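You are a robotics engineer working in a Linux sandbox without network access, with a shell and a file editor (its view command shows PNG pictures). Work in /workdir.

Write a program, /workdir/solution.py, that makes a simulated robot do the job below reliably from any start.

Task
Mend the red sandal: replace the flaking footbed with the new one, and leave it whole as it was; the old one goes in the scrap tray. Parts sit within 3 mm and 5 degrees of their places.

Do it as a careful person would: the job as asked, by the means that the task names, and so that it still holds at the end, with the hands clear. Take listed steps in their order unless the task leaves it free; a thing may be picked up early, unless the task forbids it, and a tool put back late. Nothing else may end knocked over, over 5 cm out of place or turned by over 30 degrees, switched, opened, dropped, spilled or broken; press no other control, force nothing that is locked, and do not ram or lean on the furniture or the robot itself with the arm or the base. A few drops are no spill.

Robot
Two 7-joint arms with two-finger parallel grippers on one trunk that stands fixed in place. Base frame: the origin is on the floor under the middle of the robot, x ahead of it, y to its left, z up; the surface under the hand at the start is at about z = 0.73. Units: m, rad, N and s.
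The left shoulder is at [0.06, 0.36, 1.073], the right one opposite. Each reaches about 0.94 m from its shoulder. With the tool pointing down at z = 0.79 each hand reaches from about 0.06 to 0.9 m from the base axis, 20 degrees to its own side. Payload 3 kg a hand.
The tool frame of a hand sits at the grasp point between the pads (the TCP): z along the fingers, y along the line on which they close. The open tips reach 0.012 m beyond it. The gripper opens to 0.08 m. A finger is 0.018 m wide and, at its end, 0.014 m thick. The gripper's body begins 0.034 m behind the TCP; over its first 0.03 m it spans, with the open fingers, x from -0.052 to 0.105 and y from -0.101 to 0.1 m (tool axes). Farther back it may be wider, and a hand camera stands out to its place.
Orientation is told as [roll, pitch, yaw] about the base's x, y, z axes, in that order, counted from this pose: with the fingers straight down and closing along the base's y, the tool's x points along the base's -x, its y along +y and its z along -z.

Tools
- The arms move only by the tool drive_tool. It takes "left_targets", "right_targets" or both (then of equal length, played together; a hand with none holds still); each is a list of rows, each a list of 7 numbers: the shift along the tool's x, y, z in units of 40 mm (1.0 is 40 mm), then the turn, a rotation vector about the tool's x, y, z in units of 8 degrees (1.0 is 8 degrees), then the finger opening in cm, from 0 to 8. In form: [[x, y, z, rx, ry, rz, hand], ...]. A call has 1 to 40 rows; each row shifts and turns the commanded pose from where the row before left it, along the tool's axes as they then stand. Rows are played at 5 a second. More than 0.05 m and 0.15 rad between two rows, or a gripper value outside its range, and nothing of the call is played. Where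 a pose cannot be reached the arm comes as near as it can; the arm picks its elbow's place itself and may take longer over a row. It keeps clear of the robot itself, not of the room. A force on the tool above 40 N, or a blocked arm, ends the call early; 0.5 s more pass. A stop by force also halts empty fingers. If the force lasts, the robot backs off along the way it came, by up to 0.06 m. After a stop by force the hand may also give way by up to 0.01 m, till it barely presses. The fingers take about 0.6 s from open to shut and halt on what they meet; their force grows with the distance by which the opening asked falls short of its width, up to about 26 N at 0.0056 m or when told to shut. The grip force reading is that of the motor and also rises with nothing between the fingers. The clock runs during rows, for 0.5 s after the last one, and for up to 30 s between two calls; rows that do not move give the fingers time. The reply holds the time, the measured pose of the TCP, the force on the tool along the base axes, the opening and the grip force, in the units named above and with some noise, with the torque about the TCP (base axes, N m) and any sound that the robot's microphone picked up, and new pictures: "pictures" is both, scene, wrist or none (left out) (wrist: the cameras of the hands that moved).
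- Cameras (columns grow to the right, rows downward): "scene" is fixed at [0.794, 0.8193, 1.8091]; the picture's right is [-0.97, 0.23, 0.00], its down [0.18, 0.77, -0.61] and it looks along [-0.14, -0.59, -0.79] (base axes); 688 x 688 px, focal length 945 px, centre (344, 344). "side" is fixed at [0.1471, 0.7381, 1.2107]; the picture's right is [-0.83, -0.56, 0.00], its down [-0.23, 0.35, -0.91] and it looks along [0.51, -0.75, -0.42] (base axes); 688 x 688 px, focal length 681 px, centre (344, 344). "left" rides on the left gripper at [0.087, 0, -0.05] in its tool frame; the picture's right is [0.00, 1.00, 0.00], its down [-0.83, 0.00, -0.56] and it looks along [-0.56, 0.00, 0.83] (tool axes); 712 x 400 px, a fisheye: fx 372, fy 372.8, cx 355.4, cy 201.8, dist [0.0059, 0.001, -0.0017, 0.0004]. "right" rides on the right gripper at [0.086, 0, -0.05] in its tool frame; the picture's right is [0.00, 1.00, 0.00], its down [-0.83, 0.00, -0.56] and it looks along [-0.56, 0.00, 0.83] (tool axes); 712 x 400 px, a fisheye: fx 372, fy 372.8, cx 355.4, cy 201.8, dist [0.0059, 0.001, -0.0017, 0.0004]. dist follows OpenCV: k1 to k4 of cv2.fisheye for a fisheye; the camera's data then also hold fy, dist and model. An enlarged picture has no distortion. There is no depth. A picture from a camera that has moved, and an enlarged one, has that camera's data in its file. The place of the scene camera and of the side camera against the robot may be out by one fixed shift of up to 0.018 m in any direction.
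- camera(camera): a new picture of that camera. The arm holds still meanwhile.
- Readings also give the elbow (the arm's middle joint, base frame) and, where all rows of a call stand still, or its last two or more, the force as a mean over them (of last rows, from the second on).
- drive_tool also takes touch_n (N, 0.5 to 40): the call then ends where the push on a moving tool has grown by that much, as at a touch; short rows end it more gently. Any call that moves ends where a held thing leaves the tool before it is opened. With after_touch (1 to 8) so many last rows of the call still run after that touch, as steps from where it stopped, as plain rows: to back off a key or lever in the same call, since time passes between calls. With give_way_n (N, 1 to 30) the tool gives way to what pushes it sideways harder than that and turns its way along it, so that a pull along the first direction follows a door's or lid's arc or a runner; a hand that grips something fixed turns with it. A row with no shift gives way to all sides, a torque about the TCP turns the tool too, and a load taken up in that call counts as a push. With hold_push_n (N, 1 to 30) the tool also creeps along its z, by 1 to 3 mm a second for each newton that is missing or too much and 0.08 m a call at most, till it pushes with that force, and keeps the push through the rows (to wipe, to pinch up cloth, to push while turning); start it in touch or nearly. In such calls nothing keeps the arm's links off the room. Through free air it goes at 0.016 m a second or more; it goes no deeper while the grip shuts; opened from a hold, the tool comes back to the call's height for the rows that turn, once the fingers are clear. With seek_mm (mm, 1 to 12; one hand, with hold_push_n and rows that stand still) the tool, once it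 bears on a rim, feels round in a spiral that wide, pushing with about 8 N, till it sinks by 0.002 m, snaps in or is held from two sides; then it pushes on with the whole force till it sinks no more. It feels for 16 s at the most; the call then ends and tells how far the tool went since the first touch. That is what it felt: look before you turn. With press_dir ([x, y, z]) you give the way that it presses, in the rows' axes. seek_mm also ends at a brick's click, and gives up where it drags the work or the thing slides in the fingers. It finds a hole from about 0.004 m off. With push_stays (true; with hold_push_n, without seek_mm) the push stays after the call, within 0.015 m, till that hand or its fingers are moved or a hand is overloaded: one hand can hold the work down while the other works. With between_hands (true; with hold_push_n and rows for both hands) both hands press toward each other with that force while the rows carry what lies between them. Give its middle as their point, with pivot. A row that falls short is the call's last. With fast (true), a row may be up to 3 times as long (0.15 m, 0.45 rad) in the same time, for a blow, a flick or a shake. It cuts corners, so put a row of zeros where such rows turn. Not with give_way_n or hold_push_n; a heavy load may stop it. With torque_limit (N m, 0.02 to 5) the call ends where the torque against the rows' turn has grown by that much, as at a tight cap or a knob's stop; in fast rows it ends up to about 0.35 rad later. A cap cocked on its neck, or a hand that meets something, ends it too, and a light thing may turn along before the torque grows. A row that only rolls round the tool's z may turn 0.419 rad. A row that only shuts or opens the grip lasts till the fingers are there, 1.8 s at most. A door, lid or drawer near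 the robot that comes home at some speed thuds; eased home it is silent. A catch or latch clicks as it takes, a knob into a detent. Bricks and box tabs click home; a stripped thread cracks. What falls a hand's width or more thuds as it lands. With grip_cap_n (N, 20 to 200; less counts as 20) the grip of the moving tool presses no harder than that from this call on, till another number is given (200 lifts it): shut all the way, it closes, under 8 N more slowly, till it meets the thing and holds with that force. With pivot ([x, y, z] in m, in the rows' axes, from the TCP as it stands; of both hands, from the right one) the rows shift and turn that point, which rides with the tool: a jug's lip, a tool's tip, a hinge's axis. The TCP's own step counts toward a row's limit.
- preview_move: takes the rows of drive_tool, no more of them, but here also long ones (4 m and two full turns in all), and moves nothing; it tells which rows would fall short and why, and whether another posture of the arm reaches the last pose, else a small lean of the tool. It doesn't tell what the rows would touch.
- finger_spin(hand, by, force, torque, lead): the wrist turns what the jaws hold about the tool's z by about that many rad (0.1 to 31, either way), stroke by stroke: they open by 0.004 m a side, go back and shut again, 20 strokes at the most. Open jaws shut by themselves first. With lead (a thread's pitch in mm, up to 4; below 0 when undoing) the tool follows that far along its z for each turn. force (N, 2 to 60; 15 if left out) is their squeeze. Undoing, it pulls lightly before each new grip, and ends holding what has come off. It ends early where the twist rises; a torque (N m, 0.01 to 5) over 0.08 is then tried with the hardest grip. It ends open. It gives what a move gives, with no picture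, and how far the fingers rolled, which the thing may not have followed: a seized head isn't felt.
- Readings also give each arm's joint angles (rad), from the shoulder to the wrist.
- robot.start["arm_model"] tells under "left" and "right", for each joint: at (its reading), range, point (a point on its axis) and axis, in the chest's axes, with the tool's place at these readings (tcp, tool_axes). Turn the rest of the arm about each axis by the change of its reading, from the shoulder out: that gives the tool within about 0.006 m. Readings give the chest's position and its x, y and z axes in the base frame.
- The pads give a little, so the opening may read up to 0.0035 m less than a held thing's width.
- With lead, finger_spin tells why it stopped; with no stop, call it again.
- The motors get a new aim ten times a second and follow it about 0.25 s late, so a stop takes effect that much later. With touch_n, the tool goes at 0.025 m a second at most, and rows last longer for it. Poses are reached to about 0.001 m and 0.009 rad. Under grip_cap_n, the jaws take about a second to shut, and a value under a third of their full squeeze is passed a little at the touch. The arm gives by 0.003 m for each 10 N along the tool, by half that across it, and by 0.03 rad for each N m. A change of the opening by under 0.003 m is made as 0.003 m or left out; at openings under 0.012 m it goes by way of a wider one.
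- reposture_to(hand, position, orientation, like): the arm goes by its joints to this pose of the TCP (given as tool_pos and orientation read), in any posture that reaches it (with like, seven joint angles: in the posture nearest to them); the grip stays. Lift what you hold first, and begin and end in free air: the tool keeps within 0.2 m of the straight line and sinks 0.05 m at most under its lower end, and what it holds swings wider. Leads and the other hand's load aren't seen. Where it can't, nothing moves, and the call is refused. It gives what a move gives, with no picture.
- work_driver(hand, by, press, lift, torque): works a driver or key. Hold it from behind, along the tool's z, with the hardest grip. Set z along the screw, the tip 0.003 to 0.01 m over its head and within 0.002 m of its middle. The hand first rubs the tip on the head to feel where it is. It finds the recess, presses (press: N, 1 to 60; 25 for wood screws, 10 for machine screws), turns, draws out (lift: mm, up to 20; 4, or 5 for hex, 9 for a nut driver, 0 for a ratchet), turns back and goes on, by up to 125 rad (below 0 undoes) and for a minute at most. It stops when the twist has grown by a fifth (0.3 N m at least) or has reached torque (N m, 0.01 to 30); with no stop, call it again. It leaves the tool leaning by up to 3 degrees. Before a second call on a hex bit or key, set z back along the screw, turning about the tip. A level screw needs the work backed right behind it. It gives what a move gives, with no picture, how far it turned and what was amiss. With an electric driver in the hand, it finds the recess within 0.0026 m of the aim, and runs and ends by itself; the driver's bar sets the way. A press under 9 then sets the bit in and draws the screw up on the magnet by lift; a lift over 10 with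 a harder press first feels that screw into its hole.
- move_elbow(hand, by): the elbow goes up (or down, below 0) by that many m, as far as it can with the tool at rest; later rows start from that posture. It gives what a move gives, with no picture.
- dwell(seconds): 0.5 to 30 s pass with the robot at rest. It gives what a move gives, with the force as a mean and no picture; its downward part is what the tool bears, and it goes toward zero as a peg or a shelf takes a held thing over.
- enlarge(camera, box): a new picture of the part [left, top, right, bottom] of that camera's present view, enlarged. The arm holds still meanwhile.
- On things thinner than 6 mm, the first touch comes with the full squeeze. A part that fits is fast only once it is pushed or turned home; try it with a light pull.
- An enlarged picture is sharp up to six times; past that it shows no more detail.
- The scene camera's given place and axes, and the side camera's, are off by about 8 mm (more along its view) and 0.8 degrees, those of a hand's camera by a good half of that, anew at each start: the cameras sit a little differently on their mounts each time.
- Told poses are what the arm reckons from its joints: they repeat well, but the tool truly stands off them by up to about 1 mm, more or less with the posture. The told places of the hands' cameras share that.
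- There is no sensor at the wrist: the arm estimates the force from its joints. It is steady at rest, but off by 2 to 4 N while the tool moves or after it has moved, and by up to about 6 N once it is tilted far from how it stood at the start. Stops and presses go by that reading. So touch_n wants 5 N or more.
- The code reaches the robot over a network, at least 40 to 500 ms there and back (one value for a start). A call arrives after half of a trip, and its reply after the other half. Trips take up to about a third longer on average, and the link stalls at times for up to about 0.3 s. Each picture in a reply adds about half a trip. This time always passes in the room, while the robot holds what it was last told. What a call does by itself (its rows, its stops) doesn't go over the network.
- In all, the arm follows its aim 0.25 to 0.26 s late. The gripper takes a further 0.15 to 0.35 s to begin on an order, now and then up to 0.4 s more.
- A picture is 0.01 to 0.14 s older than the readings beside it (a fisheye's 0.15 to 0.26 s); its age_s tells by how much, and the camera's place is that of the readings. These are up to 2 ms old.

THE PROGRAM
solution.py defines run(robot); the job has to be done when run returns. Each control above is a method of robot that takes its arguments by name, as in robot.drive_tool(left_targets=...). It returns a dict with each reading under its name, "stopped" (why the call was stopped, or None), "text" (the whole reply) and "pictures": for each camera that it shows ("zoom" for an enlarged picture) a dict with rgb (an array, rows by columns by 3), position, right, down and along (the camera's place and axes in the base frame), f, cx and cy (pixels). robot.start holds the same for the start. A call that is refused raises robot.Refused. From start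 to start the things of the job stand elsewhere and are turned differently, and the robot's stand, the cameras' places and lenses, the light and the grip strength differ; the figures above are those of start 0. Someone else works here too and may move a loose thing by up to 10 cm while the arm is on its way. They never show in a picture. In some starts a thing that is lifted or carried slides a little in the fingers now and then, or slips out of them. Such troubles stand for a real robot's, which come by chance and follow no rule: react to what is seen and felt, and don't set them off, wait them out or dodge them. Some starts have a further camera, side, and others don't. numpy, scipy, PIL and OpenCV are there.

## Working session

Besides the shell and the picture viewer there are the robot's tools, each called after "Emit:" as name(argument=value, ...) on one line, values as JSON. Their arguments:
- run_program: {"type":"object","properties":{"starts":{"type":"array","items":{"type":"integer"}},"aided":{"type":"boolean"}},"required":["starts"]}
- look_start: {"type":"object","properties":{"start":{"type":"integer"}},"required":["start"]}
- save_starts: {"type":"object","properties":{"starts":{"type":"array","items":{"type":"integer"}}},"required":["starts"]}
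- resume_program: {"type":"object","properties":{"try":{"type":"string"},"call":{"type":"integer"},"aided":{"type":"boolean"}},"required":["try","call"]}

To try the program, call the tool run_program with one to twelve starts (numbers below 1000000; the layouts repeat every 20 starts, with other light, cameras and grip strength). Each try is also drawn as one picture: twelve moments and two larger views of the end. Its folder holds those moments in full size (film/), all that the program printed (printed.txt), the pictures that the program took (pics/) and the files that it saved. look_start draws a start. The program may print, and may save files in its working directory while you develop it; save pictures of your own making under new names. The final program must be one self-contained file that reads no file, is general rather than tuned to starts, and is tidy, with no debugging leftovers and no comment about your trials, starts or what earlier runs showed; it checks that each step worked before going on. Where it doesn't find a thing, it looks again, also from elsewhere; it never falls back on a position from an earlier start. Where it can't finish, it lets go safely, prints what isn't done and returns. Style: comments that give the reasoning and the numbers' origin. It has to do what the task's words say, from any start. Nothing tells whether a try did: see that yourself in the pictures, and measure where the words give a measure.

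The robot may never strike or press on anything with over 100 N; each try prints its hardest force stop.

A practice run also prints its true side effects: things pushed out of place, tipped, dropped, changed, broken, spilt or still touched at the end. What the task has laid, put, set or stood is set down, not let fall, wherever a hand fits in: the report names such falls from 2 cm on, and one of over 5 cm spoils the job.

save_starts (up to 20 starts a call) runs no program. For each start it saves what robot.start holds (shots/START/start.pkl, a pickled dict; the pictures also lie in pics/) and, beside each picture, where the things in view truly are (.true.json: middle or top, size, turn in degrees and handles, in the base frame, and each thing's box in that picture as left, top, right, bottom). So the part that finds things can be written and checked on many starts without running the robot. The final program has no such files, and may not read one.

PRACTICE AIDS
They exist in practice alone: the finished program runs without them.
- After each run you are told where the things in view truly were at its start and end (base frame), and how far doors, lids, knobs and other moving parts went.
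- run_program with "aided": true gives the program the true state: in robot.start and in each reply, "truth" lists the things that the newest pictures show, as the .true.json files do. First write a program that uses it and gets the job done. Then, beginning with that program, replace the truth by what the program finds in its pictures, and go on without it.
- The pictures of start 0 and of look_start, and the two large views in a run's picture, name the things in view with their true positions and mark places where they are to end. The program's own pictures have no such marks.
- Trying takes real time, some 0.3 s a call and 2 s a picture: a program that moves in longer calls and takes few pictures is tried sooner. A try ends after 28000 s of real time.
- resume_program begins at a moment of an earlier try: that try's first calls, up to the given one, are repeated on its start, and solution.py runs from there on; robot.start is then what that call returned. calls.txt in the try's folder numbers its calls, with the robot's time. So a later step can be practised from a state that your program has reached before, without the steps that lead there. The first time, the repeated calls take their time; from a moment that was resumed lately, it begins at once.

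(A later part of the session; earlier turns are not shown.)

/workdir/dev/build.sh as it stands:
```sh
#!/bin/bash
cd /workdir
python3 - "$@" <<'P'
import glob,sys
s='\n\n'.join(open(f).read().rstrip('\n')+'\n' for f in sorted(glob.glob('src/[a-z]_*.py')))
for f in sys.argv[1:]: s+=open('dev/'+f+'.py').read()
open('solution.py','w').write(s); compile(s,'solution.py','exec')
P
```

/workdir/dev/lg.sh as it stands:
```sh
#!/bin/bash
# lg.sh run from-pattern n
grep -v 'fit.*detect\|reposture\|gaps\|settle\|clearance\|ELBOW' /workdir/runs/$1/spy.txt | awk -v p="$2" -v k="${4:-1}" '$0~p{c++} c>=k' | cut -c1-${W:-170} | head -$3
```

Emit:
run_program(starts=[200,201,202,204,205,206,207,208,210,211,214,215])

```text
start 200: the program ran to its end; ended at 219 s after 138 calls; force stops 6, the hardest at 47 N; side effects: none; picture: runs/033_start200/film.png
truly, at the start (base frame, m): red sandal sole middle [0.611, 0.072, 0.747], turned -92.0 degrees; new footbed middle [0.622, 0.34, 0.748], turned 0.0 degrees; heel pad middle [0.613, 0.162, 0.757], turned -92.0 degrees; toe strap middle [0.609, 0.017, 0.775], turned -92.0 degrees; ankle strap middle [0.613, 0.15, 0.786], turned -92.0 degrees; brass cap middle [0.551, 0.019, 0.763], turned -92.0 degrees; brass cap middle [0.667, 0.015, 0.763], turned -92.0 degrees; brass cap middle [0.563, 0.133, 0.763], turned -92.0 degrees; brass cap middle [0.661, 0.13, 0.763], turned -92.0 degrees; flaking footbed middle [0.611, 0.072, 0.751], turned -92.0 degrees; scrap tray top [0.584, -0.197, 0.734], turned -95.0 degrees; scrap tray middle [0.584, -0.197, 0.745], turned -95.0 degrees; leaflet middle [0.879, 0.112, 0.863], turned -88.0 degrees
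truly, at the end (base frame, m): red sandal sole middle [0.569, 0.289, 0.762], turned 33.0 degrees; new footbed middle [0.624, 0.346, 0.753], turned 1.0 degrees; heel pad middle [0.498, 0.242, 0.768], turned -9.0 degrees; toe strap middle [0.615, 0.314, 0.795], turned 33.0 degrees; ankle strap middle [0.504, 0.239, 0.792], turned 33.0 degrees; brass cap middle [0.647, 0.268, 0.775], turned 33.0 degrees; brass cap middle [0.583, 0.364, 0.792], turned 32.0 degrees; brass cap middle [0.546, 0.214, 0.764], turned 33.0 degrees; brass cap middle [0.445, 0.135, 0.736], turned -1.0 degrees; flaking footbed middle [0.569, 0.288, 0.767], turned 33.0 degrees; scrap tray top [0.584, -0.197, 0.734], turned -95.0 degrees; scrap tray middle [0.584, -0.197, 0.745], turned -95.0 degrees; leaflet middle [0.879, 0.112, 0.863], turned -88.0 degrees
Setback: the left hand fell short.
Setback: the left hand was stopped (stopped in row 2 (left hand): the force on the tool passed its limit at 47 N (the readings are from after the stop); the commanded pose is now the measured one).
Setback: the left hand was stopped (stopped in row 2 (left hand): the force on the tool passed its limit at 41 N (the readings are from after the stop); the commanded pose is now the measured one).
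Setback: the left hand was stopped (stopped in row 2 (left hand): the force on the tool passed its limit at 42 N (the readings are from after the stop); the commanded pose is now the measured one).
Setback: the left hand was stopped (stopped in row 2 (left hand): the force on the tool passed its limit at 42 N (the readings are from after the stop); the commanded pose is now the measured one).
Setback: the left hand was stopped (stopped in row 2 (left hand): the force on the tool passed its limit at 40 N (the readings are from after the stop); the commanded pose is now the measured one).
Not done: take off the left front cap, take off the right rear cap, take off the right front cap, take off the ankle strap, take off the toe strap, take off the heel pad, throw out the old footbed, put on the new footbed, put on the heel pad, put on the toe strap, put on the ankle strap, put on the right front cap, put on the right rear cap, put on the left front cap, put on the left rear cap, put back the sandal

start 201: the program ran to its end; ended at 748 s after 515 calls; force stops 1, the hardest at 40 N; side effects: none; picture: runs/033_start201/film.png
truly, at the start (base frame, m): red sandal sole middle [0.614, -0.073, 0.747], turned -103.0 degrees; new footbed middle [0.672, 0.19, 0.748], turned 0.0 degrees; heel pad middle [0.634, 0.015, 0.757], turned -103.0 degrees; toe strap middle [0.602, -0.126, 0.775], turned -103.0 degrees; ankle strap middle [0.631, 0.003, 0.786], turned -103.0 degrees; brass cap middle [0.545, -0.113, 0.763], turned -103.0 degrees; brass cap middle [0.658, -0.139, 0.763], turned -103.0 degrees; brass cap middle [0.58, -0.003, 0.763], turned -103.0 degrees; brass cap middle [0.675, -0.025, 0.763], turned -103.0 degrees; flaking footbed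 middle [0.614, -0.073, 0.751], turned -103.0 degrees; scrap tray top [0.641, -0.385, 0.734], turned -103.0 degrees; scrap tray middle [0.641, -0.385, 0.745], turned -103.0 degrees
truly, at the end (base frame, m): red sandal sole middle [0.614, -0.072, 0.747], turned -102.0 degrees; new footbed middle [0.614, -0.072, 0.751], turned -101.0 degrees; heel pad middle [0.631, 0.016, 0.757], turned -97.0 degrees; toe strap middle [0.603, -0.126, 0.775], turned -102.0 degrees; ankle strap middle [0.629, 0.005, 0.786], turned -101.0 degrees; brass cap middle [0.546, -0.114, 0.763], turned -101.0 degrees; brass cap middle [0.66, -0.137, 0.763], turned -81.0 degrees; brass cap middle [0.578, -0.003, 0.763], turned -101.0 degrees; brass cap middle [0.674, -0.023, 0.763], turned -101.0 degrees; flaking footbed middle [0.641, -0.383, 0.736], turned -14.0 degrees; scrap tray top [0.641, -0.385, 0.734], turned -103.0 degrees; scrap tray middle [0.641, -0.385, 0.745], turned -103.0 degrees
Setback: the left front cap did not come up.
Done.

start 202: the program ran to its end; ended at 829 s after 463 calls; force stops 0; side effects: none; picture: runs/033_start202/film.png
truly, at the start (base frame, m): red sandal sole middle [0.614, 0.106, 0.747], turned -121.0 degrees; new footbed middle [0.672, 0.34, 0.748], turned 0.0 degrees; heel pad middle [0.661, 0.184, 0.757], turned -121.0 degrees; toe strap middle [0.586, 0.059, 0.775], turned -121.0 degrees; ankle strap middle [0.654, 0.173, 0.786], turned -121.0 degrees; brass cap middle [0.536, 0.089, 0.763], turned -121.0 degrees; brass cap middle [0.636, 0.029, 0.763], turned -121.0 degrees; brass cap middle [0.603, 0.183, 0.763], turned -121.0 degrees; brass cap middle [0.687, 0.133, 0.763], turned -121.0 degrees; flaking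 footbed middle [0.614, 0.106, 0.751], turned -121.0 degrees; scrap tray top [0.581, -0.23, 0.734], turned -78.0 degrees; scrap tray middle [0.581, -0.23, 0.745], turned -78.0 degrees; leaflet middle [0.909, 0.026, 0.863], turned -94.0 degrees
truly, at the end (base frame, m): red sandal sole middle [0.612, 0.107, 0.747], turned -120.0 degrees; new footbed middle [0.613, 0.107, 0.751], turned -120.0 degrees; heel pad middle [0.657, 0.185, 0.757], turned -131.0 degrees; toe strap middle [0.585, 0.059, 0.775], turned -121.0 degrees; ankle strap middle [0.651, 0.174, 0.786], turned -120.0 degrees; brass cap middle [0.535, 0.088, 0.763], turned -120.0 degrees; brass cap middle [0.635, 0.03, 0.763], turned -120.0 degrees; brass cap middle [0.6, 0.183, 0.763], turned -120.0 degrees; brass cap middle [0.685, 0.134, 0.763], turned -119.0 degrees; flaking footbed middle [0.578, -0.229, 0.736], turned 11.0 degrees; scrap tray top [0.581, -0.23, 0.734], turned -78.0 degrees; scrap tray middle [0.581, -0.23, 0.745], turned -78.0 degrees
Done.

start 204: the program ran to its end; ended at 804 s after 506 calls; force stops 0; side effects: none; picture: runs/033_start204/film.png
truly, at the start (base frame, m): red sandal sole middle [0.548, -0.086, 0.747], turned -63.0 degrees; new footbed middle [0.622, 0.24, 0.748], turned 0.0 degrees; heel pad middle [0.507, -0.006, 0.757], turned -63.0 degrees; toe strap middle [0.573, -0.135, 0.775], turned -63.0 degrees; ankle strap middle [0.513, -0.016, 0.786], turned -63.0 degrees; brass cap middle [0.521, -0.161, 0.763], turned -63.0 degrees; brass cap middle [0.625, -0.108, 0.763], turned -63.0 degrees; brass cap middle [0.477, -0.054, 0.763], turned -63.0 degrees; brass cap middle [0.564, -0.01, 0.763], turned -63.0 degrees; flaking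 footbed middle [0.548, -0.086, 0.751], turned -63.0 degrees; scrap tray top [0.673, -0.357, 0.734], turned -87.0 degrees; scrap tray middle [0.673, -0.357, 0.745], turned -87.0 degrees; leaflet middle [0.87, 0.044, 0.863], turned -89.0 degrees
truly, at the end (base frame, m): red sandal sole middle [0.547, -0.086, 0.747], turned -62.0 degrees; new footbed middle [0.547, -0.086, 0.751], turned -62.0 degrees; heel pad middle [0.503, -0.008, 0.757], turned -60.0 degrees; toe strap middle [0.573, -0.135, 0.775], turned -62.0 degrees; ankle strap middle [0.509, -0.018, 0.786], turned -62.0 degrees; brass cap middle [0.522, -0.162, 0.763], turned -61.0 degrees; brass cap middle [0.624, -0.107, 0.763], turned -62.0 degrees; brass cap middle [0.475, -0.057, 0.763], turned -62.0 degrees; brass cap middle [0.561, -0.01, 0.763], turned -61.0 degrees; flaking footbed middle [0.672, -0.354, 0.736], turned 3.0 degrees; scrap tray top [0.673, -0.357, 0.734], turned -87.0 degrees; scrap tray middle [0.673, -0.357, 0.745], turned -87.0 degrees
Setback: something is in the way at the ankle strap.
Done.

start 205: the program ran to its end; ended at 873 s after 496 calls; force stops 0; side effects: none; picture: runs/033_start205/film.png
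truly, at the start (base frame, m): red sandal sole middle [0.688, -0.039, 0.747], turned -55.0 degrees; new footbed middle [0.822, 0.29, 0.748], turned 0.0 degrees; heel pad middle [0.636, 0.035, 0.757], turned -55.0 degrees; toe strap middle [0.719, -0.084, 0.775], turned -55.0 degrees; ankle strap middle [0.643, 0.025, 0.786], turned -55.0 degrees; brass cap middle [0.671, -0.117, 0.763], turned -55.0 degrees; brass cap middle [0.767, -0.051, 0.763], turned -55.0 degrees; brass cap middle [0.613, -0.017, 0.763], turned -55.0 degrees; brass cap middle [0.694, 0.039, 0.763], turned -55.0 degrees; flaking footbed middle [0.688, -0.039, 0.751], turned -55.0 degrees; scrap tray top [0.813, -0.316, 0.734], turned -97.0 degrees
truly, at the end (base frame, m): red sandal sole middle [0.688, -0.038, 0.747], turned -55.0 degrees; new footbed middle [0.688, -0.038, 0.751], turned -55.0 degrees; heel pad middle [0.635, 0.036, 0.757], turned -55.0 degrees; toe strap middle [0.719, -0.084, 0.775], turned -55.0 degrees; ankle strap middle [0.642, 0.026, 0.786], turned -55.0 degrees; brass cap middle [0.672, -0.117, 0.763], turned -54.0 degrees; brass cap middle [0.767, -0.05, 0.763], turned -77.0 degrees; brass cap middle [0.613, -0.017, 0.763], turned -55.0 degrees; brass cap middle [0.693, 0.039, 0.763], turned -54.0 degrees; flaking footbed middle [0.813, -0.315, 0.736], turned -7.0 degrees; scrap tray top [0.813, -0.316, 0.734], turned -97.0 degrees; scrap tray middle [0.813, -0.316, 0.745], turned -97.0 degrees
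Setback: the fingers missed the left front cap.
Done.

start 206: the program ran to its end; ended at 933 s after 524 calls; force stops 0; side effects: none; picture: runs/033_start206/film.png
truly, at the start (base frame, m): red sandal sole middle [0.502, 0.025, 0.747], turned -95.0 degrees; new footbed middle [0.622, 0.34, 0.748], turned 0.0 degrees; heel pad middle [0.51, 0.114, 0.757], turned -95.0 degrees; toe strap middle [0.498, -0.03, 0.775], turned -95.0 degrees; ankle strap middle [0.509, 0.102, 0.786], turned -95.0 degrees; brass cap middle [0.44, -0.025, 0.763], turned -95.0 degrees; brass cap middle [0.556, -0.035, 0.763], turned -95.0 degrees; brass cap middle [0.459, 0.089, 0.763], turned -95.0 degrees; brass cap middle [0.556, 0.08, 0.763], turned -95.0 degrees; flaking footbed middle [0.502, 0.025, 0.751], turned -95.0 degrees; scrap tray top [0.613, -0.249, 0.734], turned -101.0 degrees; scrap tray middle [0.613, -0.249, 0.745], turned -101.0 degrees
truly, at the end (base frame, m): red sandal sole middle [0.501, 0.024, 0.747], turned -93.0 degrees; new footbed middle [0.501, 0.024, 0.751], turned -93.0 degrees; heel pad middle [0.505, 0.114, 0.757], turned -95.0 degrees; toe strap middle [0.498, -0.03, 0.775], turned -94.0 degrees; ankle strap middle [0.505, 0.102, 0.786], turned -93.0 degrees; brass cap middle [0.44, -0.027, 0.763], turned -93.0 degrees; brass cap middle [0.556, -0.034, 0.763], turned -94.0 degrees; brass cap middle [0.456, 0.087, 0.763], turned -93.0 degrees; brass cap middle [0.554, 0.081, 0.763], turned -93.0 degrees; flaking footbed middle [0.614, -0.249, 0.736], turned -10.0 degrees; scrap tray top [0.613, -0.249, 0.734], turned -101.0 degrees; scrap tray middle [0.613, -0.249, 0.745], turned -101.0 degrees; leaflet middle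 [0.875, 0.112, 0.863], turned -85.0 degrees
Setback: the toe strap is not where it was.
Done.

start 207: the program ran to its end; ended at 898 s after 478 calls; force stops 0; side effects: none; picture: runs/033_start207/film.png
truly, at the start (base frame, m): red sandal sole middle [0.545, -0.096, 0.747], turned -127.0 degrees; new footbed middle [0.622, 0.19, 0.748], turned 0.0 degrees; heel pad middle [0.599, -0.024, 0.757], turned -127.0 degrees; toe strap middle [0.511, -0.14, 0.775], turned -127.0 degrees; ankle strap middle [0.592, -0.034, 0.786], turned -127.0 degrees; brass cap middle [0.465, -0.105, 0.763], turned -127.0 degrees; brass cap middle [0.558, -0.175, 0.763], turned -127.0 degrees; brass cap middle [0.542, -0.019, 0.763], turned -127.0 degrees; brass cap middle [0.62, -0.078, 0.763], turned -127.0 degrees; flaking footbed middle [0.545, -0.096, 0.751], turned -127.0 degrees; scrap tray top [0.564, -0.371, 0.734], turned -86.0 degrees; scrap tray middle [0.564, -0.371, 0.745], turned -86.0 degrees
truly, at the end (base frame, m): red sandal sole middle [0.544, -0.095, 0.747], turned -126.0 degrees; new footbed middle [0.544, -0.094, 0.751], turned -126.0 degrees; heel pad middle [0.595, -0.02, 0.757], turned -121.0 degrees; toe strap middle [0.511, -0.139, 0.775], turned -126.0 degrees; ankle strap middle [0.588, -0.031, 0.786], turned -125.0 degrees; brass cap middle [0.465, -0.105, 0.763], turned -125.0 degrees; brass cap middle [0.559, -0.173, 0.763], turned -126.0 degrees; brass cap middle [0.539, -0.017, 0.763], turned -126.0 degrees; brass cap middle [0.618, -0.074, 0.763], turned -125.0 degrees; flaking footbed middle [0.564, -0.371, 0.736], turned 3.0 degrees; scrap tray top [0.564, -0.371, 0.734], turned -86.0 degrees; scrap tray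 middle [0.564, -0.371, 0.745], turned -86.0 degrees
Done.

start 208: the program ran to its end; ended at 767 s after 497 calls; force stops 0; side effects: none; picture: runs/033_start208/film.png
truly, at the start (base frame, m): red sandal sole middle [0.443, 0.11, 0.747], turned -47.0 degrees; new footbed middle [0.622, 0.34, 0.748], turned 0.0 degrees; heel pad middle [0.381, 0.175, 0.757], turned -47.0 degrees; toe strap middle [0.481, 0.07, 0.775], turned -47.0 degrees; ankle strap middle [0.39, 0.167, 0.786], turned -47.0 degrees; brass cap middle [0.439, 0.03, 0.763], turned -47.0 degrees; brass cap middle [0.523, 0.11, 0.763], turned -47.0 degrees; brass cap middle [0.366, 0.12, 0.763], turned -47.0 degrees; brass cap middle [0.438, 0.187, 0.763], turned -47.0 degrees; flaking footbed middle [0.443, 0.11, 0.751], turned -47.0 degrees; scrap tray top [0.535, -0.226, 0.734], turned -73.0 degrees; scrap tray middle [0.535, -0.226, 0.745], turned -73.0 degrees
truly, at the end (base frame, m): red sandal sole middle [0.445, 0.109, 0.747], turned -46.0 degrees; new footbed middle [0.445, 0.109, 0.751], turned -46.0 degrees; heel pad middle [0.382, 0.173, 0.757], turned -48.0 degrees; toe strap middle [0.482, 0.07, 0.775], turned -46.0 degrees; ankle strap middle [0.391, 0.164, 0.786], turned -46.0 degrees; brass cap middle [0.441, 0.029, 0.763], turned -47.0 degrees; brass cap middle [0.524, 0.109, 0.763], turned -47.0 degrees; brass cap middle [0.368, 0.118, 0.763], turned -47.0 degrees; brass cap middle [0.438, 0.186, 0.763], turned -46.0 degrees; flaking footbed middle [0.534, -0.226, 0.736], turned 17.0 degrees; scrap tray top [0.535, -0.226, 0.734], turned -73.0 degrees; scrap tray middle [0.535, -0.226, 0.745], turned -73.0 degrees; leaflet middle [0.889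, 0.199, 0.863], turned -93.0 degrees
Setback: the fingers missed the toe strap.
Done.

start 210: the program ran to its end; ended at 801 s after 526 calls; force stops 0; side effects: none; picture: runs/033_start210/film.png
truly, at the start (base frame, m): red sandal sole middle [0.505, 0.047, 0.747], turned -112.0 degrees; new footbed middle [0.622, 0.34, 0.748], turned 0.0 degrees; heel pad middle [0.539, 0.13, 0.757], turned -112.0 degrees; toe strap middle [0.485, -0.004, 0.775], turned -112.0 degrees; ankle strap middle [0.534, 0.119, 0.786], turned -112.0 degrees; brass cap middle [0.431, 0.018, 0.763], turned -112.0 degrees; brass cap middle [0.539, -0.026, 0.763], turned -112.0 degrees; brass cap middle [0.482, 0.121, 0.763], turned -112.0 degrees; brass cap middle [0.573, 0.084, 0.763], turned -112.0 degrees; flaking footbed middle [0.505, 0.047, 0.751], turned -112.0 degrees; scrap tray top [0.618, -0.223, 0.734], turned -95.0 degrees; scrap tray middle [0.618, -0.223, 0.745], turned -95.0 degrees; leaflet middle [0.878, 0.132, 0.863], turned -90.0 degrees
truly, at the end (base frame, m): red sandal sole middle [0.503, 0.049, 0.747], turned -110.0 degrees; new footbed middle [0.503, 0.049, 0.751], turned -110.0 degrees; heel pad middle [0.533, 0.134, 0.757], turned -114.0 degrees; toe strap middle [0.484, -0.003, 0.775], turned -111.0 degrees; ankle strap middle [0.53, 0.122, 0.786], turned -110.0 degrees; brass cap middle [0.43, 0.017, 0.763], turned -110.0 degrees; brass cap middle [0.539, -0.023, 0.763], turned -111.0 degrees; brass cap middle [0.478, 0.122, 0.763], turned -111.0 degrees; brass cap middle [0.57, 0.088, 0.763], turned -110.0 degrees; flaking footbed middle [0.616, -0.222, 0.736], turned -5.0 degrees; scrap tray top [0.618, -0.223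, 0.734], turned -95.0 degrees; scrap tray middle [0.618, -0.223, 0.745], turned -95.0 degrees; leaflet middle [0.878, 0.132, 0.863], turned -90.0 degrees
Setback: the fingers missed the toe strap.
Done.

start 211: the program ran to its end; ended at 744 s after 509 calls; force stops 0; side effects: none; picture: runs/033_start211/film.png
truly, at the start (base frame, m): red sandal sole middle [0.474, -0.029, 0.747], turned -140.0 degrees; new footbed middle [0.622, 0.29, 0.748], turned 0.0 degrees; heel pad middle [0.543, 0.029, 0.757], turned -140.0 degrees; toe strap middle [0.432, -0.064, 0.775], turned -140.0 degrees; ankle strap middle [0.534, 0.022, 0.786], turned -140.0 degrees; brass cap middle [0.395, -0.019, 0.763], turned -140.0 degrees; brass cap middle [0.469, -0.108, 0.763], turned -140.0 degrees; brass cap middle [0.489, 0.048, 0.763], turned -140.0 degrees; brass cap middle [0.552, -0.027, 0.763], turned -140.0 degrees; flaking footbed middle [0.474, -0.028, 0.751], turned -140.0 degrees; scrap tray top [0.58, -0.314, 0.734], turned -89.0 degrees; leaflet middle [0.874, 0.085, 0.863], turned -93.0 degrees; scrap tray middle [0.58, -0.314, 0.745], turned -89.0 degrees
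truly, at the end (base frame, m): red sandal sole middle [0.475, -0.027, 0.747], turned -139.0 degrees; new footbed middle [0.474, -0.027, 0.751], turned -138.0 degrees; heel pad middle [0.541, 0.033, 0.757], turned -140.0 degrees; toe strap middle [0.433, -0.063, 0.775], turned -139.0 degrees; ankle strap middle [0.533, 0.025, 0.786], turned -138.0 degrees; brass cap middle [0.395, -0.02, 0.763], turned -138.0 degrees; brass cap middle [0.471, -0.107, 0.763], turned -137.0 degrees; brass cap middle [0.488, 0.049, 0.763], turned -139.0 degrees; brass cap middle [0.552, -0.025, 0.763], turned -138.0 degrees; flaking footbed middle [0.58, -0.315, 0.736], turned 2.0 degrees; scrap tray top [0.58, -0.314, 0.734], turned -89.0 degrees; scrap tray middle [0.58, -0.314, 0.745], turned -89.0 degrees; leaflet middle [0.874, 0.085, 0.863], turned -93.0 degrees
Setback: the left front cap is not where it was.
Done.

start 214: the program ran to its end; ended at 680 s after 457 calls; force stops 0; side effects: none; picture: runs/033_start214/film.png
truly, at the start (base frame, m): red sandal sole middle [0.728, 0.056, 0.747], turned -141.0 degrees; new footbed middle [0.722, 0.29, 0.748], turned 0.0 degrees; heel pad middle [0.798, 0.113, 0.757], turned -141.0 degrees; toe strap middle [0.685, 0.022, 0.775], turned -141.0 degrees; ankle strap middle [0.788, 0.105, 0.786], turned -141.0 degrees; brass cap middle [0.649, 0.067, 0.763], turned -141.0 degrees; brass cap middle [0.721, -0.023, 0.763], turned -141.0 degrees; brass cap middle [0.744, 0.132, 0.763], turned -141.0 degrees; brass cap middle [0.805, 0.056, 0.763], turned -141.0 degrees; flaking footbed middle [0.728, 0.056, 0.751], turned -141.0 degrees; scrap tray top [0.668, -0.255, 0.734], turned -71.0 degrees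; scrap tray middle [0.668, -0.255, 0.745], turned -71.0 degrees
truly, at the end (base frame, m): red sandal sole middle [0.727, 0.058, 0.747], turned -140.0 degrees; new footbed middle [0.727, 0.058, 0.751], turned -139.0 degrees; heel pad middle [0.794, 0.117, 0.757], turned -135.0 degrees; toe strap middle [0.685, 0.022, 0.775], turned -140.0 degrees; ankle strap middle [0.786, 0.109, 0.786], turned -139.0 degrees; brass cap middle [0.647, 0.067, 0.763], turned -139.0 degrees; brass cap middle [0.723, -0.022, 0.763], turned -139.0 degrees; brass cap middle [0.741, 0.134, 0.763], turned -140.0 degrees; brass cap middle [0.804, 0.06, 0.763], turned -139.0 degrees; flaking footbed middle [0.667, -0.254, 0.736], turned 18.0 degrees; scrap tray top [0.668, -0.255, 0.734], turned -71.0 degrees; scrap tray middle [0.668, -0.255, 0.745], turned -71.0 degrees
Done.

start 215: the program ran to its end; ended at 851 s after 514 calls; force stops 0; side effects: none; picture: runs/033_start215/film.png
truly, at the start (base frame, m): red sandal sole middle [0.593, 0.087, 0.747], turned -160.0 degrees; new footbed middle [0.722, 0.29, 0.748], turned 0.0 degrees; heel pad middle [0.678, 0.118, 0.757], turned -160.0 degrees; toe strap middle [0.542, 0.068, 0.775], turned -160.0 degrees; ankle strap middle [0.667, 0.114, 0.786], turned -160.0 degrees; brass cap middle [0.522, 0.122, 0.763], turned -160.0 degrees; brass cap middle [0.562, 0.013, 0.763], turned -160.0 degrees; brass cap middle [0.633, 0.154, 0.763], turned -160.0 degrees; brass cap middle [0.667, 0.062, 0.763], turned -160.0 degrees; flaking footbed middle [0.594, 0.087, 0.751], turned -160.0 degrees; scrap tray top [0.668, -0.281, 0.734], turned -76.0 degrees; scrap tray middle [0.668, -0.281, 0.745], turned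 -76.0 degrees
truly, at the end (base frame, m): red sandal sole middle [0.593, 0.088, 0.747], turned -158.0 degrees; new footbed middle [0.594, 0.088, 0.751], turned -158.0 degrees; heel pad middle [0.676, 0.122, 0.757], turned -169.0 degrees; toe strap middle [0.542, 0.067, 0.775], turned -159.0 degrees; ankle strap middle [0.665, 0.118, 0.786], turned -157.0 degrees; brass cap middle [0.521, 0.121, 0.763], turned -157.0 degrees; brass cap middle [0.564, 0.014, 0.763], turned -159.0 degrees; brass cap middle [0.631, 0.156, 0.763], turned -158.0 degrees; brass cap middle [0.667, 0.065, 0.763], turned -158.0 degrees; flaking footbed middle [0.666, -0.281, 0.736], turned 14.0 degrees; scrap tray top [0.668, -0.281, 0.734], turned -76.0 degrees; scrap tray middle [0.668, -0.281, 0.745], turned -76.0 degrees
Done.
```

View /workdir/runs/033_start200/film.png

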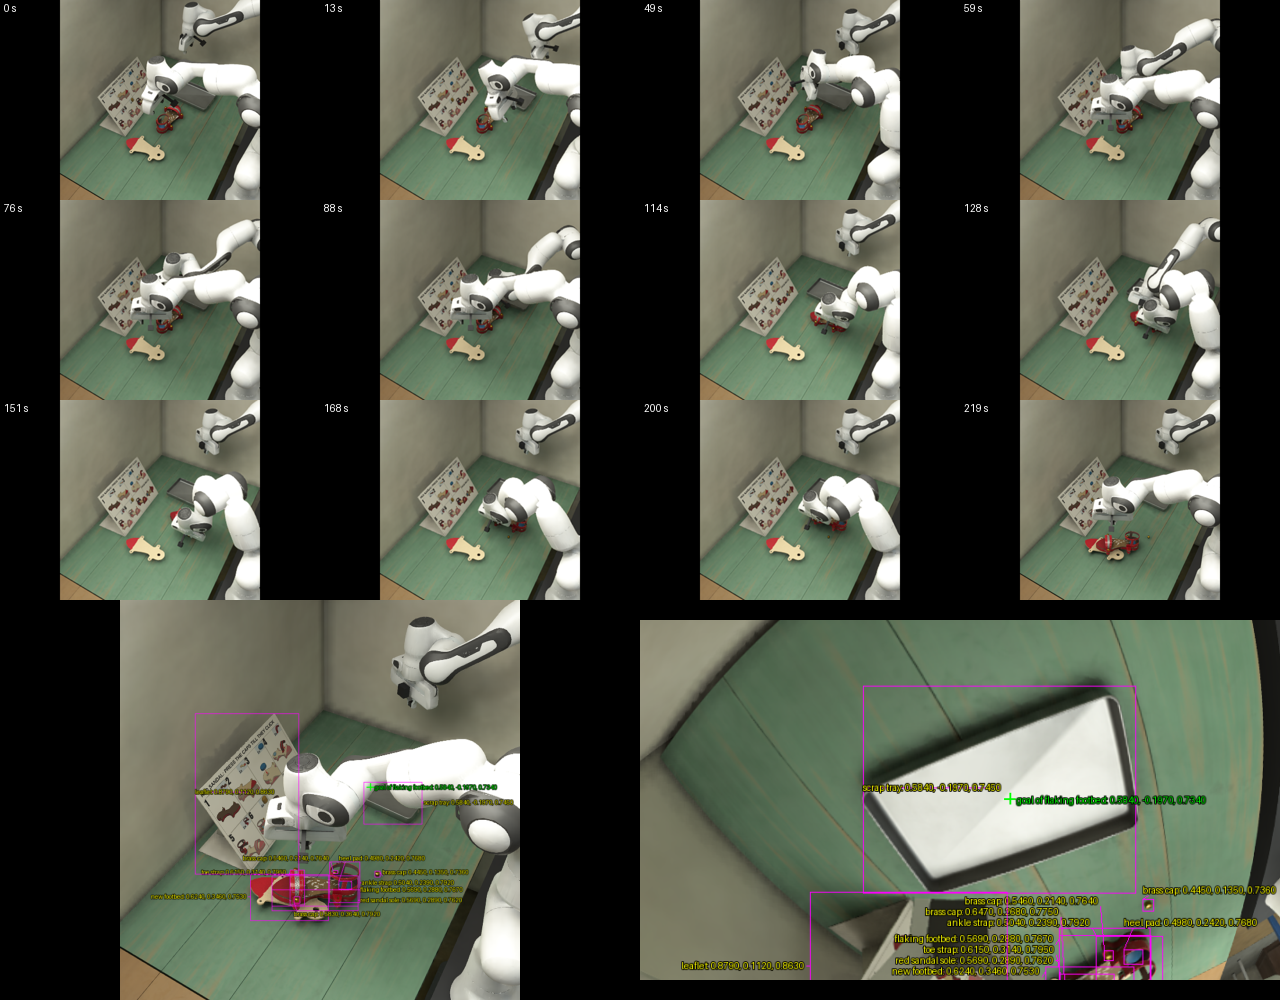

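```bash
cd /workdir; cp /tmp/cand_033.py /tmp/fallback_033.py; ls runs/033_start200 runs/033_start200/pics | head -60; sed -n 85,140p runs/033_start200/calls.txt | cut -c1-260
```

```text
runs/033_start200:
calls.txt
film
film.png
pics
printed.txt
solution.py

runs/033_start200/pics:
000_left.json
000_left.png
000_right.json
000_right.png
000_scene.json
000_scene.png
000_side.json
000_side.png
002_left.json
002_left.png
004_left.json
004_left.png
007_left.json
007_left.png
009_right.json
009_right.png
011_right.json
011_right.png
014_right.json
014_right.png
020_left.json
020_left.png
025_left.json
025_left.png
030_left.json
030_left.png
038_right.json
038_right.png
042_right.json
042_right.png
047_right.json
047_right.png
054_right.json
054_right.png
064_right.json
064_right.png
071_left.json
071_left.png
100_left.json
100_left.png
101_zoom.json
101_zoom.png
106_left.json
106_left.png
107_zoom.json
107_zoom.png
112_left.json
112_left.png
85 156.9 s drive_tool
86 157.1 s camera
87 157.4 s enlarge
88 158.1 s preview_move
89 159.6 s drive_tool
90 160.9 s reposture_to
91 161.1 s camera
92 162.5 s drive_tool
93 167.0 s drive_tool
94 168.3 s drive_tool
95 171.0 s drive_tool
96 172.3 s drive_tool
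97 174.0 s drive_tool
98 175.1 s drive_tool
99 176.2 s drive_tool
100 177.3 s drive_tool
101 178.4 s drive_tool
102 179.6 s drive_tool
103 180.7 s drive_tool
104 181.8 s drive_tool
105 182.9 s drive_tool
106 184.0 s drive_tool
107 185.1 s drive_tool
108 186.2 s drive_tool
109 187.3 s drive_tool
110 188.4 s drive_tool
111 189.5 s drive_tool
112 190.6 s drive_tool
113 191.7 s drive_tool
114 194.0 s drive_tool
115 195.7 s drive_tool
116 197.0 s drive_tool
117 199.7 s drive_tool
118 200.9 s reposture_to
119 202.8 s drive_tool
120 203.9 s drive_tool
121 204.1 s preview_move
122 205.1 s drive_tool
123 206.0 s drive_tool
124 206.2 s preview_move
125 207.4 s drive_tool
126 208.3 s drive_tool
127 208.6 s preview_move
128 209.7 s drive_tool
129 210.6 s drive_tool
130 210.8 s preview_move
131 212.0 s drive_tool
132 212.9 s drive_tool
133 213.2 s preview_move
134 214.4 s drive_tool
135 215.3 s drive_tool
136 215.5 s preview_move
137 216.7 s drive_tool
138 218.8 s drive_tool
```

```bash
cd /workdir; dev/build.sh spy; cat dev/spy.py | head -120
```

```text
# ======== development only ========
import pickle, os, time as _time, sys as _sys
_S = dict(n=0, truth=[], log=open('spy.txt', 'w'), job=None, calls=0, t0=_time.time(), last={})
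def _log(*a):
    print('[%d %.0fs]' % (_S['calls'], _S['job'].left.readings['clock'] if _S['job'] else 0), *a, file=_S['log'], flush=True)
class _Robot:
    def __init__(s, r): s.r = r; s.start = r.start; s.Refused = r.Refused; s.note(r.start)
    def note(s, rep):
        tr = [t for t in rep.get('truth') or [] if 'centre' in t]
        if tr: _S['truth'] = tr
        if 'right_elbow' in rep: _S['elb'] = [min(_S.get('elb', [0, 0])[0], rep['right_elbow'][1]), max(_S.get('elb', [0, 0])[1], rep['left_elbow'][1])]
        for t in tr:
            if t['name'] in ('scrap tray', 'leaflet', 'red sandal sole'):
                o = _S['last'].get(t['name']); _S['last'][t['name']] = t['centre']
                if o and np.linalg.norm(np.subtract(o, t['centre'])) > (0.0015 if t['name'] != 'red sandal sole' else 0.006): _log('   ## moved', t['name'], o, t['centre'])
    def __getattr__(s, k):
        def f(**kw):
            t = _time.time(); rep = getattr(s.r, k)(**kw); q = _S.setdefault('T', {}).setdefault(k, [0, 0]); q[0] += 1; q[1] += _time.time() - t; _S['calls'] += 1; s.note(rep)
            if k == 'drive_tool':
                ex = [l[:260] for l in rep['text'].split('\n') if not l.startswith(('left_', 'right_', 'chest', 'clock', 'stops so', 'left joints', 'right joints'))]
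                if ex: _log('   ', ex)
            if k == 'reposture_to': _log('    reposture', kw['hand'], rep[kw['hand'] + '_joint angles'][2], rep[kw['hand'] + '_elbow'], rep['stopped'] or '')
            if rep.get('right_elbow', [0, 0])[1] < -0.385 and k == 'drive_tool': _log('    ELBOW', rep['right_elbow'], rep['right_tool_pos'], rep['right_joint angles'][2])
            if k == 'preview_move' and 'every row' not in rep['text']: _log('    preview:', rep['text'][:150].replace('\n', ' '))
            return rep
        return f
_NAMES = {'the sandal': 'red sandal sole', 'the scrap tray': 'scrap tray', 'the old footbed': 'flaking footbed', 'the new footbed': 'new footbed', 'the heel pad': 'heel pad', 'the toe strap': 'toe strap', 'the ankle strap': 'ankle strap'}
def _name(mesh):
    sc = _S['job'].scene
    for t in sc.parts + [sc.tray]:
        if t.mesh is mesh: return _NAMES.get(t.name, 'brass cap')
    return 'red sandal sole'
_CEN = {'red sandal sole': 17, 'scrap tray': 15, 'flaking footbed': 2.5, 'new footbed': 2.5, 'heel pad': 7.5, 'toe strap': 20.5, 'ankle strap': 32, 'brass cap': 6}
def _err(name, T):
    c = apply(T, [0, 0, _CEN[name] * MM]); ts = [t for t in _S['truth'] if t['name'] == name]
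    if not ts: return 'no truth'
    t = min(ts, key=lambda t: np.linalg.norm(c - t['centre']))
    return 'err %s yaw %.0f/%.0f tilt %.0f/%.0f' % (np.round((c - t['centre']) * 1000, 1), heading(T) / DEG, t['yaw'], lean(T) / DEG, t['tilt'])
_fit = fit
def fit(mesh, pose, views, spread, frame=None, others=(), **kw):
    T, sup = _fit(mesh, pose, views, spread, frame, others, **kw); name = _name(mesh); _S['n'] += 1
    d = inv(frame if frame is not None else shift(*pose[:3, 3]))
    rv = Rotation.from_matrix((d @ T @ inv(pose) @ inv(d))[:3, :3]).as_rotvec() / DEG
    by = _sys._getframe(1); by = by.f_back if by.f_code.co_name == 'fit_tightest' else by; by = by.f_back if by.f_code.co_name.startswith('<') else by; by = by.f_code.co_name
    _log('  fit %d %s %s sup %.2f moved %s %s %s' % (_S['n'], by, name, sup, np.round(((d @ T)[:3, 3] - (d @ pose)[:3, 3]) * 1000, 1), np.round(rv, 1), _err(name, T)))
    ids = []
    for v in views:
        if not hasattr(v, 'id'):
            v.id = _S['v'] = _S.get('v', 0) + 1
            pickle.dump(dict(lens=v.lens, place=v.tool[:3, 3], gap=v.gap, truth=_S['truth']), open('view%d.pkl' % v.id, 'wb'))
        ids.append((v.id, v.camera.mount, v.camera.tint))
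    sc = _S['job'].scene
    def key(m):
        for i, t in enumerate(sc.parts + [sc.tray]):
            if t.mesh is m: return i
        for parts, a in sc._assemblies.items():
            if a is m: return tuple(sc.parts.index(p) for p in parts)
    pickle.dump(dict(mesh=key(mesh), pose=pose, views=ids, spread=spread, frame=frame, others=[(key(m), P) for m, P in others], T=T, sup=sup, name=name, by=by), open('fit%d.pkl' % _S['n'], 'wb'))
    return T, sup
_cal = calibrate
def calibrate(views, mesh=None, pose=None):
    r = _cal(views, mesh, pose)
    _log('  calibrate %d views' % len(views), _err('red sandal sole', r) if mesh else '', [np.round((c.mount - MOUNT)[:3, 3] * 1000, 1) for c in {v.camera for v in views}])
    return r
def _wrap(cls, k, post=None):
    f = getattr(cls, k)
    def g(self, *a, **kw):
        d = [getattr(x, 'name', None) for x in a]
        if cls is Job: _log(k, [x for x in d if x], 'real %.0f' % (_time.time() - _S['t0']))
        try: r = f(self, *a, **kw)
        except Setback as e:
            _log('  !!', k, e); _log('     gaps', [round(h.gap * 1000, 1) for h in _S['job'].hands], [np.round(h.pose[:3, 3], 3) for h in _S['job'].hands]); raise
        if post: post(self, a, r)
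        return r
    g.__name__ = k; setattr(cls, k, g)
for _k in ('get_bearings', 'set_aside', 'scrap', 'put_on', 'slide', 'recover', 'unload', 'regrip', 'make_way'):
    if hasattr(Job, _k): _wrap(Job, _k)
_wrap(Hand, 'press', lambda h, a, r: _log('  press', h.name, 'F %.1f' % r, np.round(h.pose[:3, 3], 4)))
_wrap(Hand, 'creep', lambda h, a, r: _log('  creep', h.name, 'stopped' if r else '', 'at', np.round(h.pose[:3, 3], 3), np.round(h.angles(h.pose) / DEG), 'off', np.round((h.pose - a[0])[:3, 3] * 1000, 1), 'F %.1f' % h.bearing))
_wrap(Hand, 'set_fingers', lambda h, a, r: a[0] or _log('  shut', h.name, 'gap %.1f' % (h.gap * 1000), 'gf', h.readings[h.name + '_gripper_force']))
_wrap(Hand, 'settle', lambda h, a, r: a[1] < 0.0005 and _log('  settle off', np.round((h.pose - a[0])[:3, 3] * 1000, 1), '%.2f deg' % (angle(h.pose, a[0]) / DEG)))
_det = Job.detect
def _d(self, thing, *a, **kw):
    T, sup = _det(self, thing, *a, **kw); _log('  DETECT', thing.name, 'sup %.2f' % sup, np.round(T[:3, 3], 3), _err(_name(thing.mesh), T)); return T, sup
Job.detect = _d
_isc = Job.is_clear
def _c(self, pose, cloud, opening, margin=1.5 * MM):
    if margin == 0: _log('  clearance %.1f' % (1000 * clearance(hand_boxes(opening), pose, cloud)))
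    return _isc(self, pose, cloud, opening, margin)
Job.is_clear = _c
_init = Job.__init__
def _i(self, robot): _init(self, robot); _S['job'] = self
Job.__init__ = _i
_run = run
def run(robot):
    r = _Robot(robot); _run(r)
    for c in ('scene', 'left', 'right'): r.camera(camera=c)
    _log('end real %.0f cpu %.0f' % (_time.time() - _S['t0'], _time.process_time()), {k: (v[0], round(v[1])) for k, v in _S['T'].items()}, 'elbows', _S['elb'])
_cho = Job.choose
def _ch(self, part, *a, **kw):
    try: r = _cho(self, part, *a, **kw)
    except Cramped:
        sc = self.scene; _S['cr'] = _S.get('cr', 0) + 1
        if _S['cr'] < 60: pickle.dump(dict(poses=[t.pose for t in sc.parts + [sc.tray, sc.sandal]], seated=[sc.parts.index(p) for p in sc.seated], part=part.name, height=sc.height), open('cramped%d.pkl' % _S['cr'], 'wb'))
        raise
    if _sys._getframe(2).f_code.co_name == 'regrip': _log('  regrip by', r[0].name, np.round(r[0].angles(part.pose @ r[1]) / DEG), '->', np.round(r[0].angles(r[2] @ r[1]) / DEG), np.round(r[2][:3, 3], 3))
    return r
Job.choose = _ch
_wrap(Job, 'find', lambda j, a, r: _log('  FOUND', a[0].name, np.round(a[0].pose[:3, 3], 3), _err(_name(a[0].mesh), a[0].pose)))
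_wrap(Job, 'pop_off', lambda j, a, r: _log('  pop_off', a[0].sounds, 'hand F %.1f holder F %.1f' % (a[0].bearing, a[1].bearing)))
```

Emit:
run_program(starts=[200], aided=true)

```text
start 200: the program ran to its end; ended at 764 s after 472 calls; force stops 0; side effects: none; picture: runs/034_start200/film.png
truly, at the start (base frame, m): red sandal sole middle [0.611, 0.072, 0.747], turned -92.0 degrees; new footbed middle [0.622, 0.34, 0.748], turned 0.0 degrees; heel pad middle [0.613, 0.162, 0.757], turned -92.0 degrees; toe strap middle [0.609, 0.017, 0.775], turned -92.0 degrees; ankle strap middle [0.613, 0.15, 0.786], turned -92.0 degrees; brass cap middle [0.551, 0.019, 0.763], turned -92.0 degrees; brass cap middle [0.667, 0.015, 0.763], turned -92.0 degrees; brass cap middle [0.563, 0.133, 0.763], turned -92.0 degrees; brass cap middle [0.661, 0.13, 0.763], turned -92.0 degrees; flaking footbed middle [0.611, 0.072, 0.751], turned -92.0 degrees; scrap tray top [0.584, -0.197, 0.734], turned -95.0 degrees; scrap tray middle [0.584, -0.197, 0.745], turned -95.0 degrees; leaflet middle [0.879, 0.112, 0.863], turned -88.0 degrees
truly, at the end (base frame, m): red sandal sole middle [0.608, 0.073, 0.747], turned -90.0 degrees; new footbed middle [0.608, 0.073, 0.751], turned -90.0 degrees; heel pad middle [0.607, 0.163, 0.757], turned -95.0 degrees; toe strap middle [0.608, 0.018, 0.775], turned -91.0 degrees; ankle strap middle [0.607, 0.151, 0.786], turned -90.0 degrees; brass cap middle [0.55, 0.018, 0.763], turned -89.0 degrees; brass cap middle [0.666, 0.018, 0.763], turned -92.0 degrees; brass cap middle [0.559, 0.133, 0.763], turned -90.0 degrees; brass cap middle [0.657, 0.133, 0.763], turned -89.0 degrees; flaking footbed middle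 [0.583, -0.197, 0.736], turned -5.0 degrees; scrap tray top [0.584, -0.197, 0.734], turned -95.0 degrees; scrap tray middle [0.584, -0.197, 0.745], turned -95.0 degrees; leaflet middle [0.879, 0.112, 0.863], turned -88.0 degrees
Done.
```

```bash
cd /workdir; paste <(sed -n 88,122p runs/033_start200/calls.txt) <(sed -n 88,122p runs/034_start200/calls.txt); dev/lg.sh 034_start200 'set_aside' 45 1 | cut -c1-220; ls runs/033_start200/pics | tail -22 | tr '\n' ' '
```

```text
88 158.1 s preview_move	88 163.8 s drive_tool
89 159.6 s drive_tool	89 165.2 s reposture_to
90 160.9 s reposture_to	90 165.3 s camera
91 161.1 s camera	91 166.8 s drive_tool
92 162.5 s drive_tool	92 171.3 s drive_tool
93 167.0 s drive_tool	93 172.4 s drive_tool
94 168.3 s drive_tool	94 175.2 s drive_tool
95 171.0 s drive_tool	95 176.5 s drive_tool
96 172.3 s drive_tool	96 178.2 s drive_tool
97 174.0 s drive_tool	97 179.3 s drive_tool
98 175.1 s drive_tool	98 180.4 s drive_tool
99 176.2 s drive_tool	99 181.5 s drive_tool
100 177.3 s drive_tool	100 182.6 s drive_tool
101 178.4 s drive_tool	101 183.7 s drive_tool
102 179.6 s drive_tool	102 184.8 s drive_tool
103 180.7 s drive_tool	103 185.9 s drive_tool
104 181.8 s drive_tool	104 187.0 s drive_tool
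105 182.9 s drive_tool	105 188.1 s drive_tool
106 184.0 s drive_tool	106 190.6 s drive_tool
107 185.1 s drive_tool	107 192.3 s drive_tool
108 186.2 s drive_tool	108 193.6 s drive_tool
109 187.3 s drive_tool	109 196.4 s drive_tool
110 188.4 s drive_tool	110 197.6 s reposture_to
111 189.5 s drive_tool	111 200.1 s drive_tool
112 190.6 s drive_tool	112 200.3 s camera
113 191.7 s drive_tool	113 200.6 s enlarge
114 194.0 s drive_tool	114 203.3 s drive_tool
115 195.7 s drive_tool	115 204.6 s drive_tool
116 197.0 s drive_tool	116 206.6 s drive_tool
117 199.7 s drive_tool	117 206.8 s camera
118 200.9 s reposture_to	118 207.0 s enlarge
119 202.8 s drive_tool	119 209.9 s drive_tool
120 203.9 s drive_tool	120 211.4 s reposture_to
121 204.1 s preview_move	121 212.8 s reposture_to
122 205.1 s drive_tool	122 214.3 s reposture_to
[50 107s] set_aside ['the left rear cap'] real 115
[56 116s]   fit 20 track red sandal sole sup 0.56 moved [ 0.5 -0.4 -0. ] [ 0.1 -0.3  0.4] err [0.7 0.5 0.8] yaw -1/-1 tilt 0/0
[58 122s]   creep left  at [0.443 0.084 0.773] [  0. -18. -91.] off [ 1.4 -0.3 -0.4] F 0.1
[60 124s]   shut left gap 12.7 gf 42.1
[69 137s]   press right F 9.5 [0.5491 0.0389 0.8094]
[69 137s] pop_off ['left', 'right'] real 171
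[73 141s]     ['heard: pop']
[73 143s]   pop_off heard: pop hand F 1.3 holder F 11.4
[81 155s]   fit 21 see_hold brass cap sup 0.58 moved [-1.  -0.5 -0. ] [ 0.1  0.2 -0. ] err [ 0.5 -0.3  0.4] yaw -91/-1 tilt 0/0
[81 155s]   fit 22 see_hold brass cap sup 0.57 moved [-1.1 -0.5  0.2] [ 0.1  1.1 -0. ] err [ 0.5 -0.6  0.3] yaw -91/-1 tilt 1/0
[82 158s]   creep left  at [0.446 0.139 0.748] [ -1. -18. -91.] off [ 0.7 -0.1  0.3] F -1.6
[86 161s]   fit 23 track brass cap sup 0.69 moved [ 0.8  0.5 -0.4] [0. 0. 0.] err [0.8 0.5 0.6] yaw -91/-1 tilt 0/0
[86 161s] set_aside ['the left front cap'] real 238
[90 165s]   fit 24 track red sandal sole sup 0.55 moved [-0.6  0.4 -0.4] [ 0.2 -0.1  0.3] err [0.2 0.8 0.4] yaw -0/-1 tilt 0/0
[92 171s]   creep left  at [0.556 0.093 0.774] [  1. -18. -90.] off [0.4 0.2 0.2] F 1.2
[93 172s]   shut left gap 12.7 gf 42.3
[102 185s]   press right F 10.2 [0.5547 0.0253 0.8095]
[102 185s] pop_off ['left', 'right'] real 311
[105 187s]     ['heard: pop']
[105 188s]   pop_off heard: pop hand F 0.6 holder F 11.1
[113 200s]   fit 25 see_hold brass cap sup 0.60 moved [-0.8  0.3 -0. ] [-0.   0.3 -0. ] err [ 0.2 -0.4  0.2] yaw -91/-1 tilt 0/0
[113 200s]   fit 26 see_hold brass cap sup 0.60 moved [-1.4  0.3  0.6] [-0.   1.8 -0. ] err [ 0.2 -1.3 -0.2] yaw -91/-1 tilt 2/0
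[114 203s]   creep left  at [0.52  0.139 0.748] [  0. -18. -91.] off [ 0.3 -0.7  0.3] F -0.8
[118 207s]   fit 27 track brass cap sup 0.73 moved [ 0.7  0.1 -0.4] [ 0.  0. -0.] err [0.7 0.1 0.6] yaw -91/-1 tilt 0/0
[118 207s] set_aside ['the right rear cap'] real 361
[125 217s]   fit 28 track red sandal sole sup 0.54 moved [ 0.7 -2.   0.3] [-0.   0.3 -0.7] err [ 1.  -1.2  0.7] yaw -1/-1 tilt 0/0
[127 224s]   creep right  at [ 0.441 -0.021  0.775] [  0. -18.  89.] off [ 0.8 -0.1  1. ] F 1.1
[129 226s]   shut right gap 12.7 gf 42.2
[137 237s]   press left F 9.8 [0.5491 0.0202 0.8102]
[137 237s] pop_off ['right', 'left'] real 434
[142 242s]     ['heard: pop']
[142 243s]   pop_off heard: pop hand F -1.2 holder F 9.2
[149 254s]   fit 29 see_hold brass cap sup 0.62 moved [-0.1  0.4  0. ] [-0.1 -0.1  0. ] err [ 0.7 -1.3  0.7] yaw 89/0 tilt 0/0
[149 254s]   fit 30 see_hold brass cap sup 0.62 moved [-0.   0.4 -0.1] [-0.1 -0.1  0. ] err [ 0.7 -1.4  0.7] yaw 89/0 tilt 0/0
[150 257s]   creep right  at [ 0.4   -0.063  0.748] [ -0. -18.  89.] off [-0.2 -0.1  0.3] F 1.5
[154 260s]   fit 31 track brass cap sup 0.71 moved [-0.1 -0.6 -0.3] [-0. -0. -0.] err [-0.1 -1.6  0.7] yaw 89/0 tilt 0/0
[154 260s] set_aside ['the right front cap'] real 498
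[157 264s]   fit 32 track red sandal sole sup 0.54 moved [0.2 0.7 0.1] [-0.1  0.  -0.1] err [ 1.2 -0.4  0.8] yaw -1/-1 tilt 0/0
[159 270s]   creep right  at [ 0.554 -0.032  0.774] [ -0. -18.  89.] off [-0.9 -0.6  0.8] F 1.1
[161 272s]   shut right gap 12.7 gf 42.6
[169 284s]   press left F 10.2 [0.5569 0.035  0.8105]
[169 284s] pop_off ['right', 'left'] real 558
[172 286s]     ['heard: pop']
[172 287s]   pop_off heard: pop hand F -0.7 holder F 8.9
[179 300s]   fit 33 see_hold brass cap sup 0.62 moved [ 0.1 -0.5 -0. ] [ 0.1  0.3 -0. ] err [ 0.4 -0.   1. ] yaw 178/90 tilt 0/1
038_right.json 038_right.png 042_right.json 042_right.png 047_right.json 047_right.png 054_right.json 054_right.png 064_right.json 064_right.png 071_left.json 071_left.png 100_left.json 100_left.png 101_zoom.json 101_zoom.png 106_left.json 106_left.png 107_zoom.json 107_zoom.png 112_left.json 112_left.png 
```

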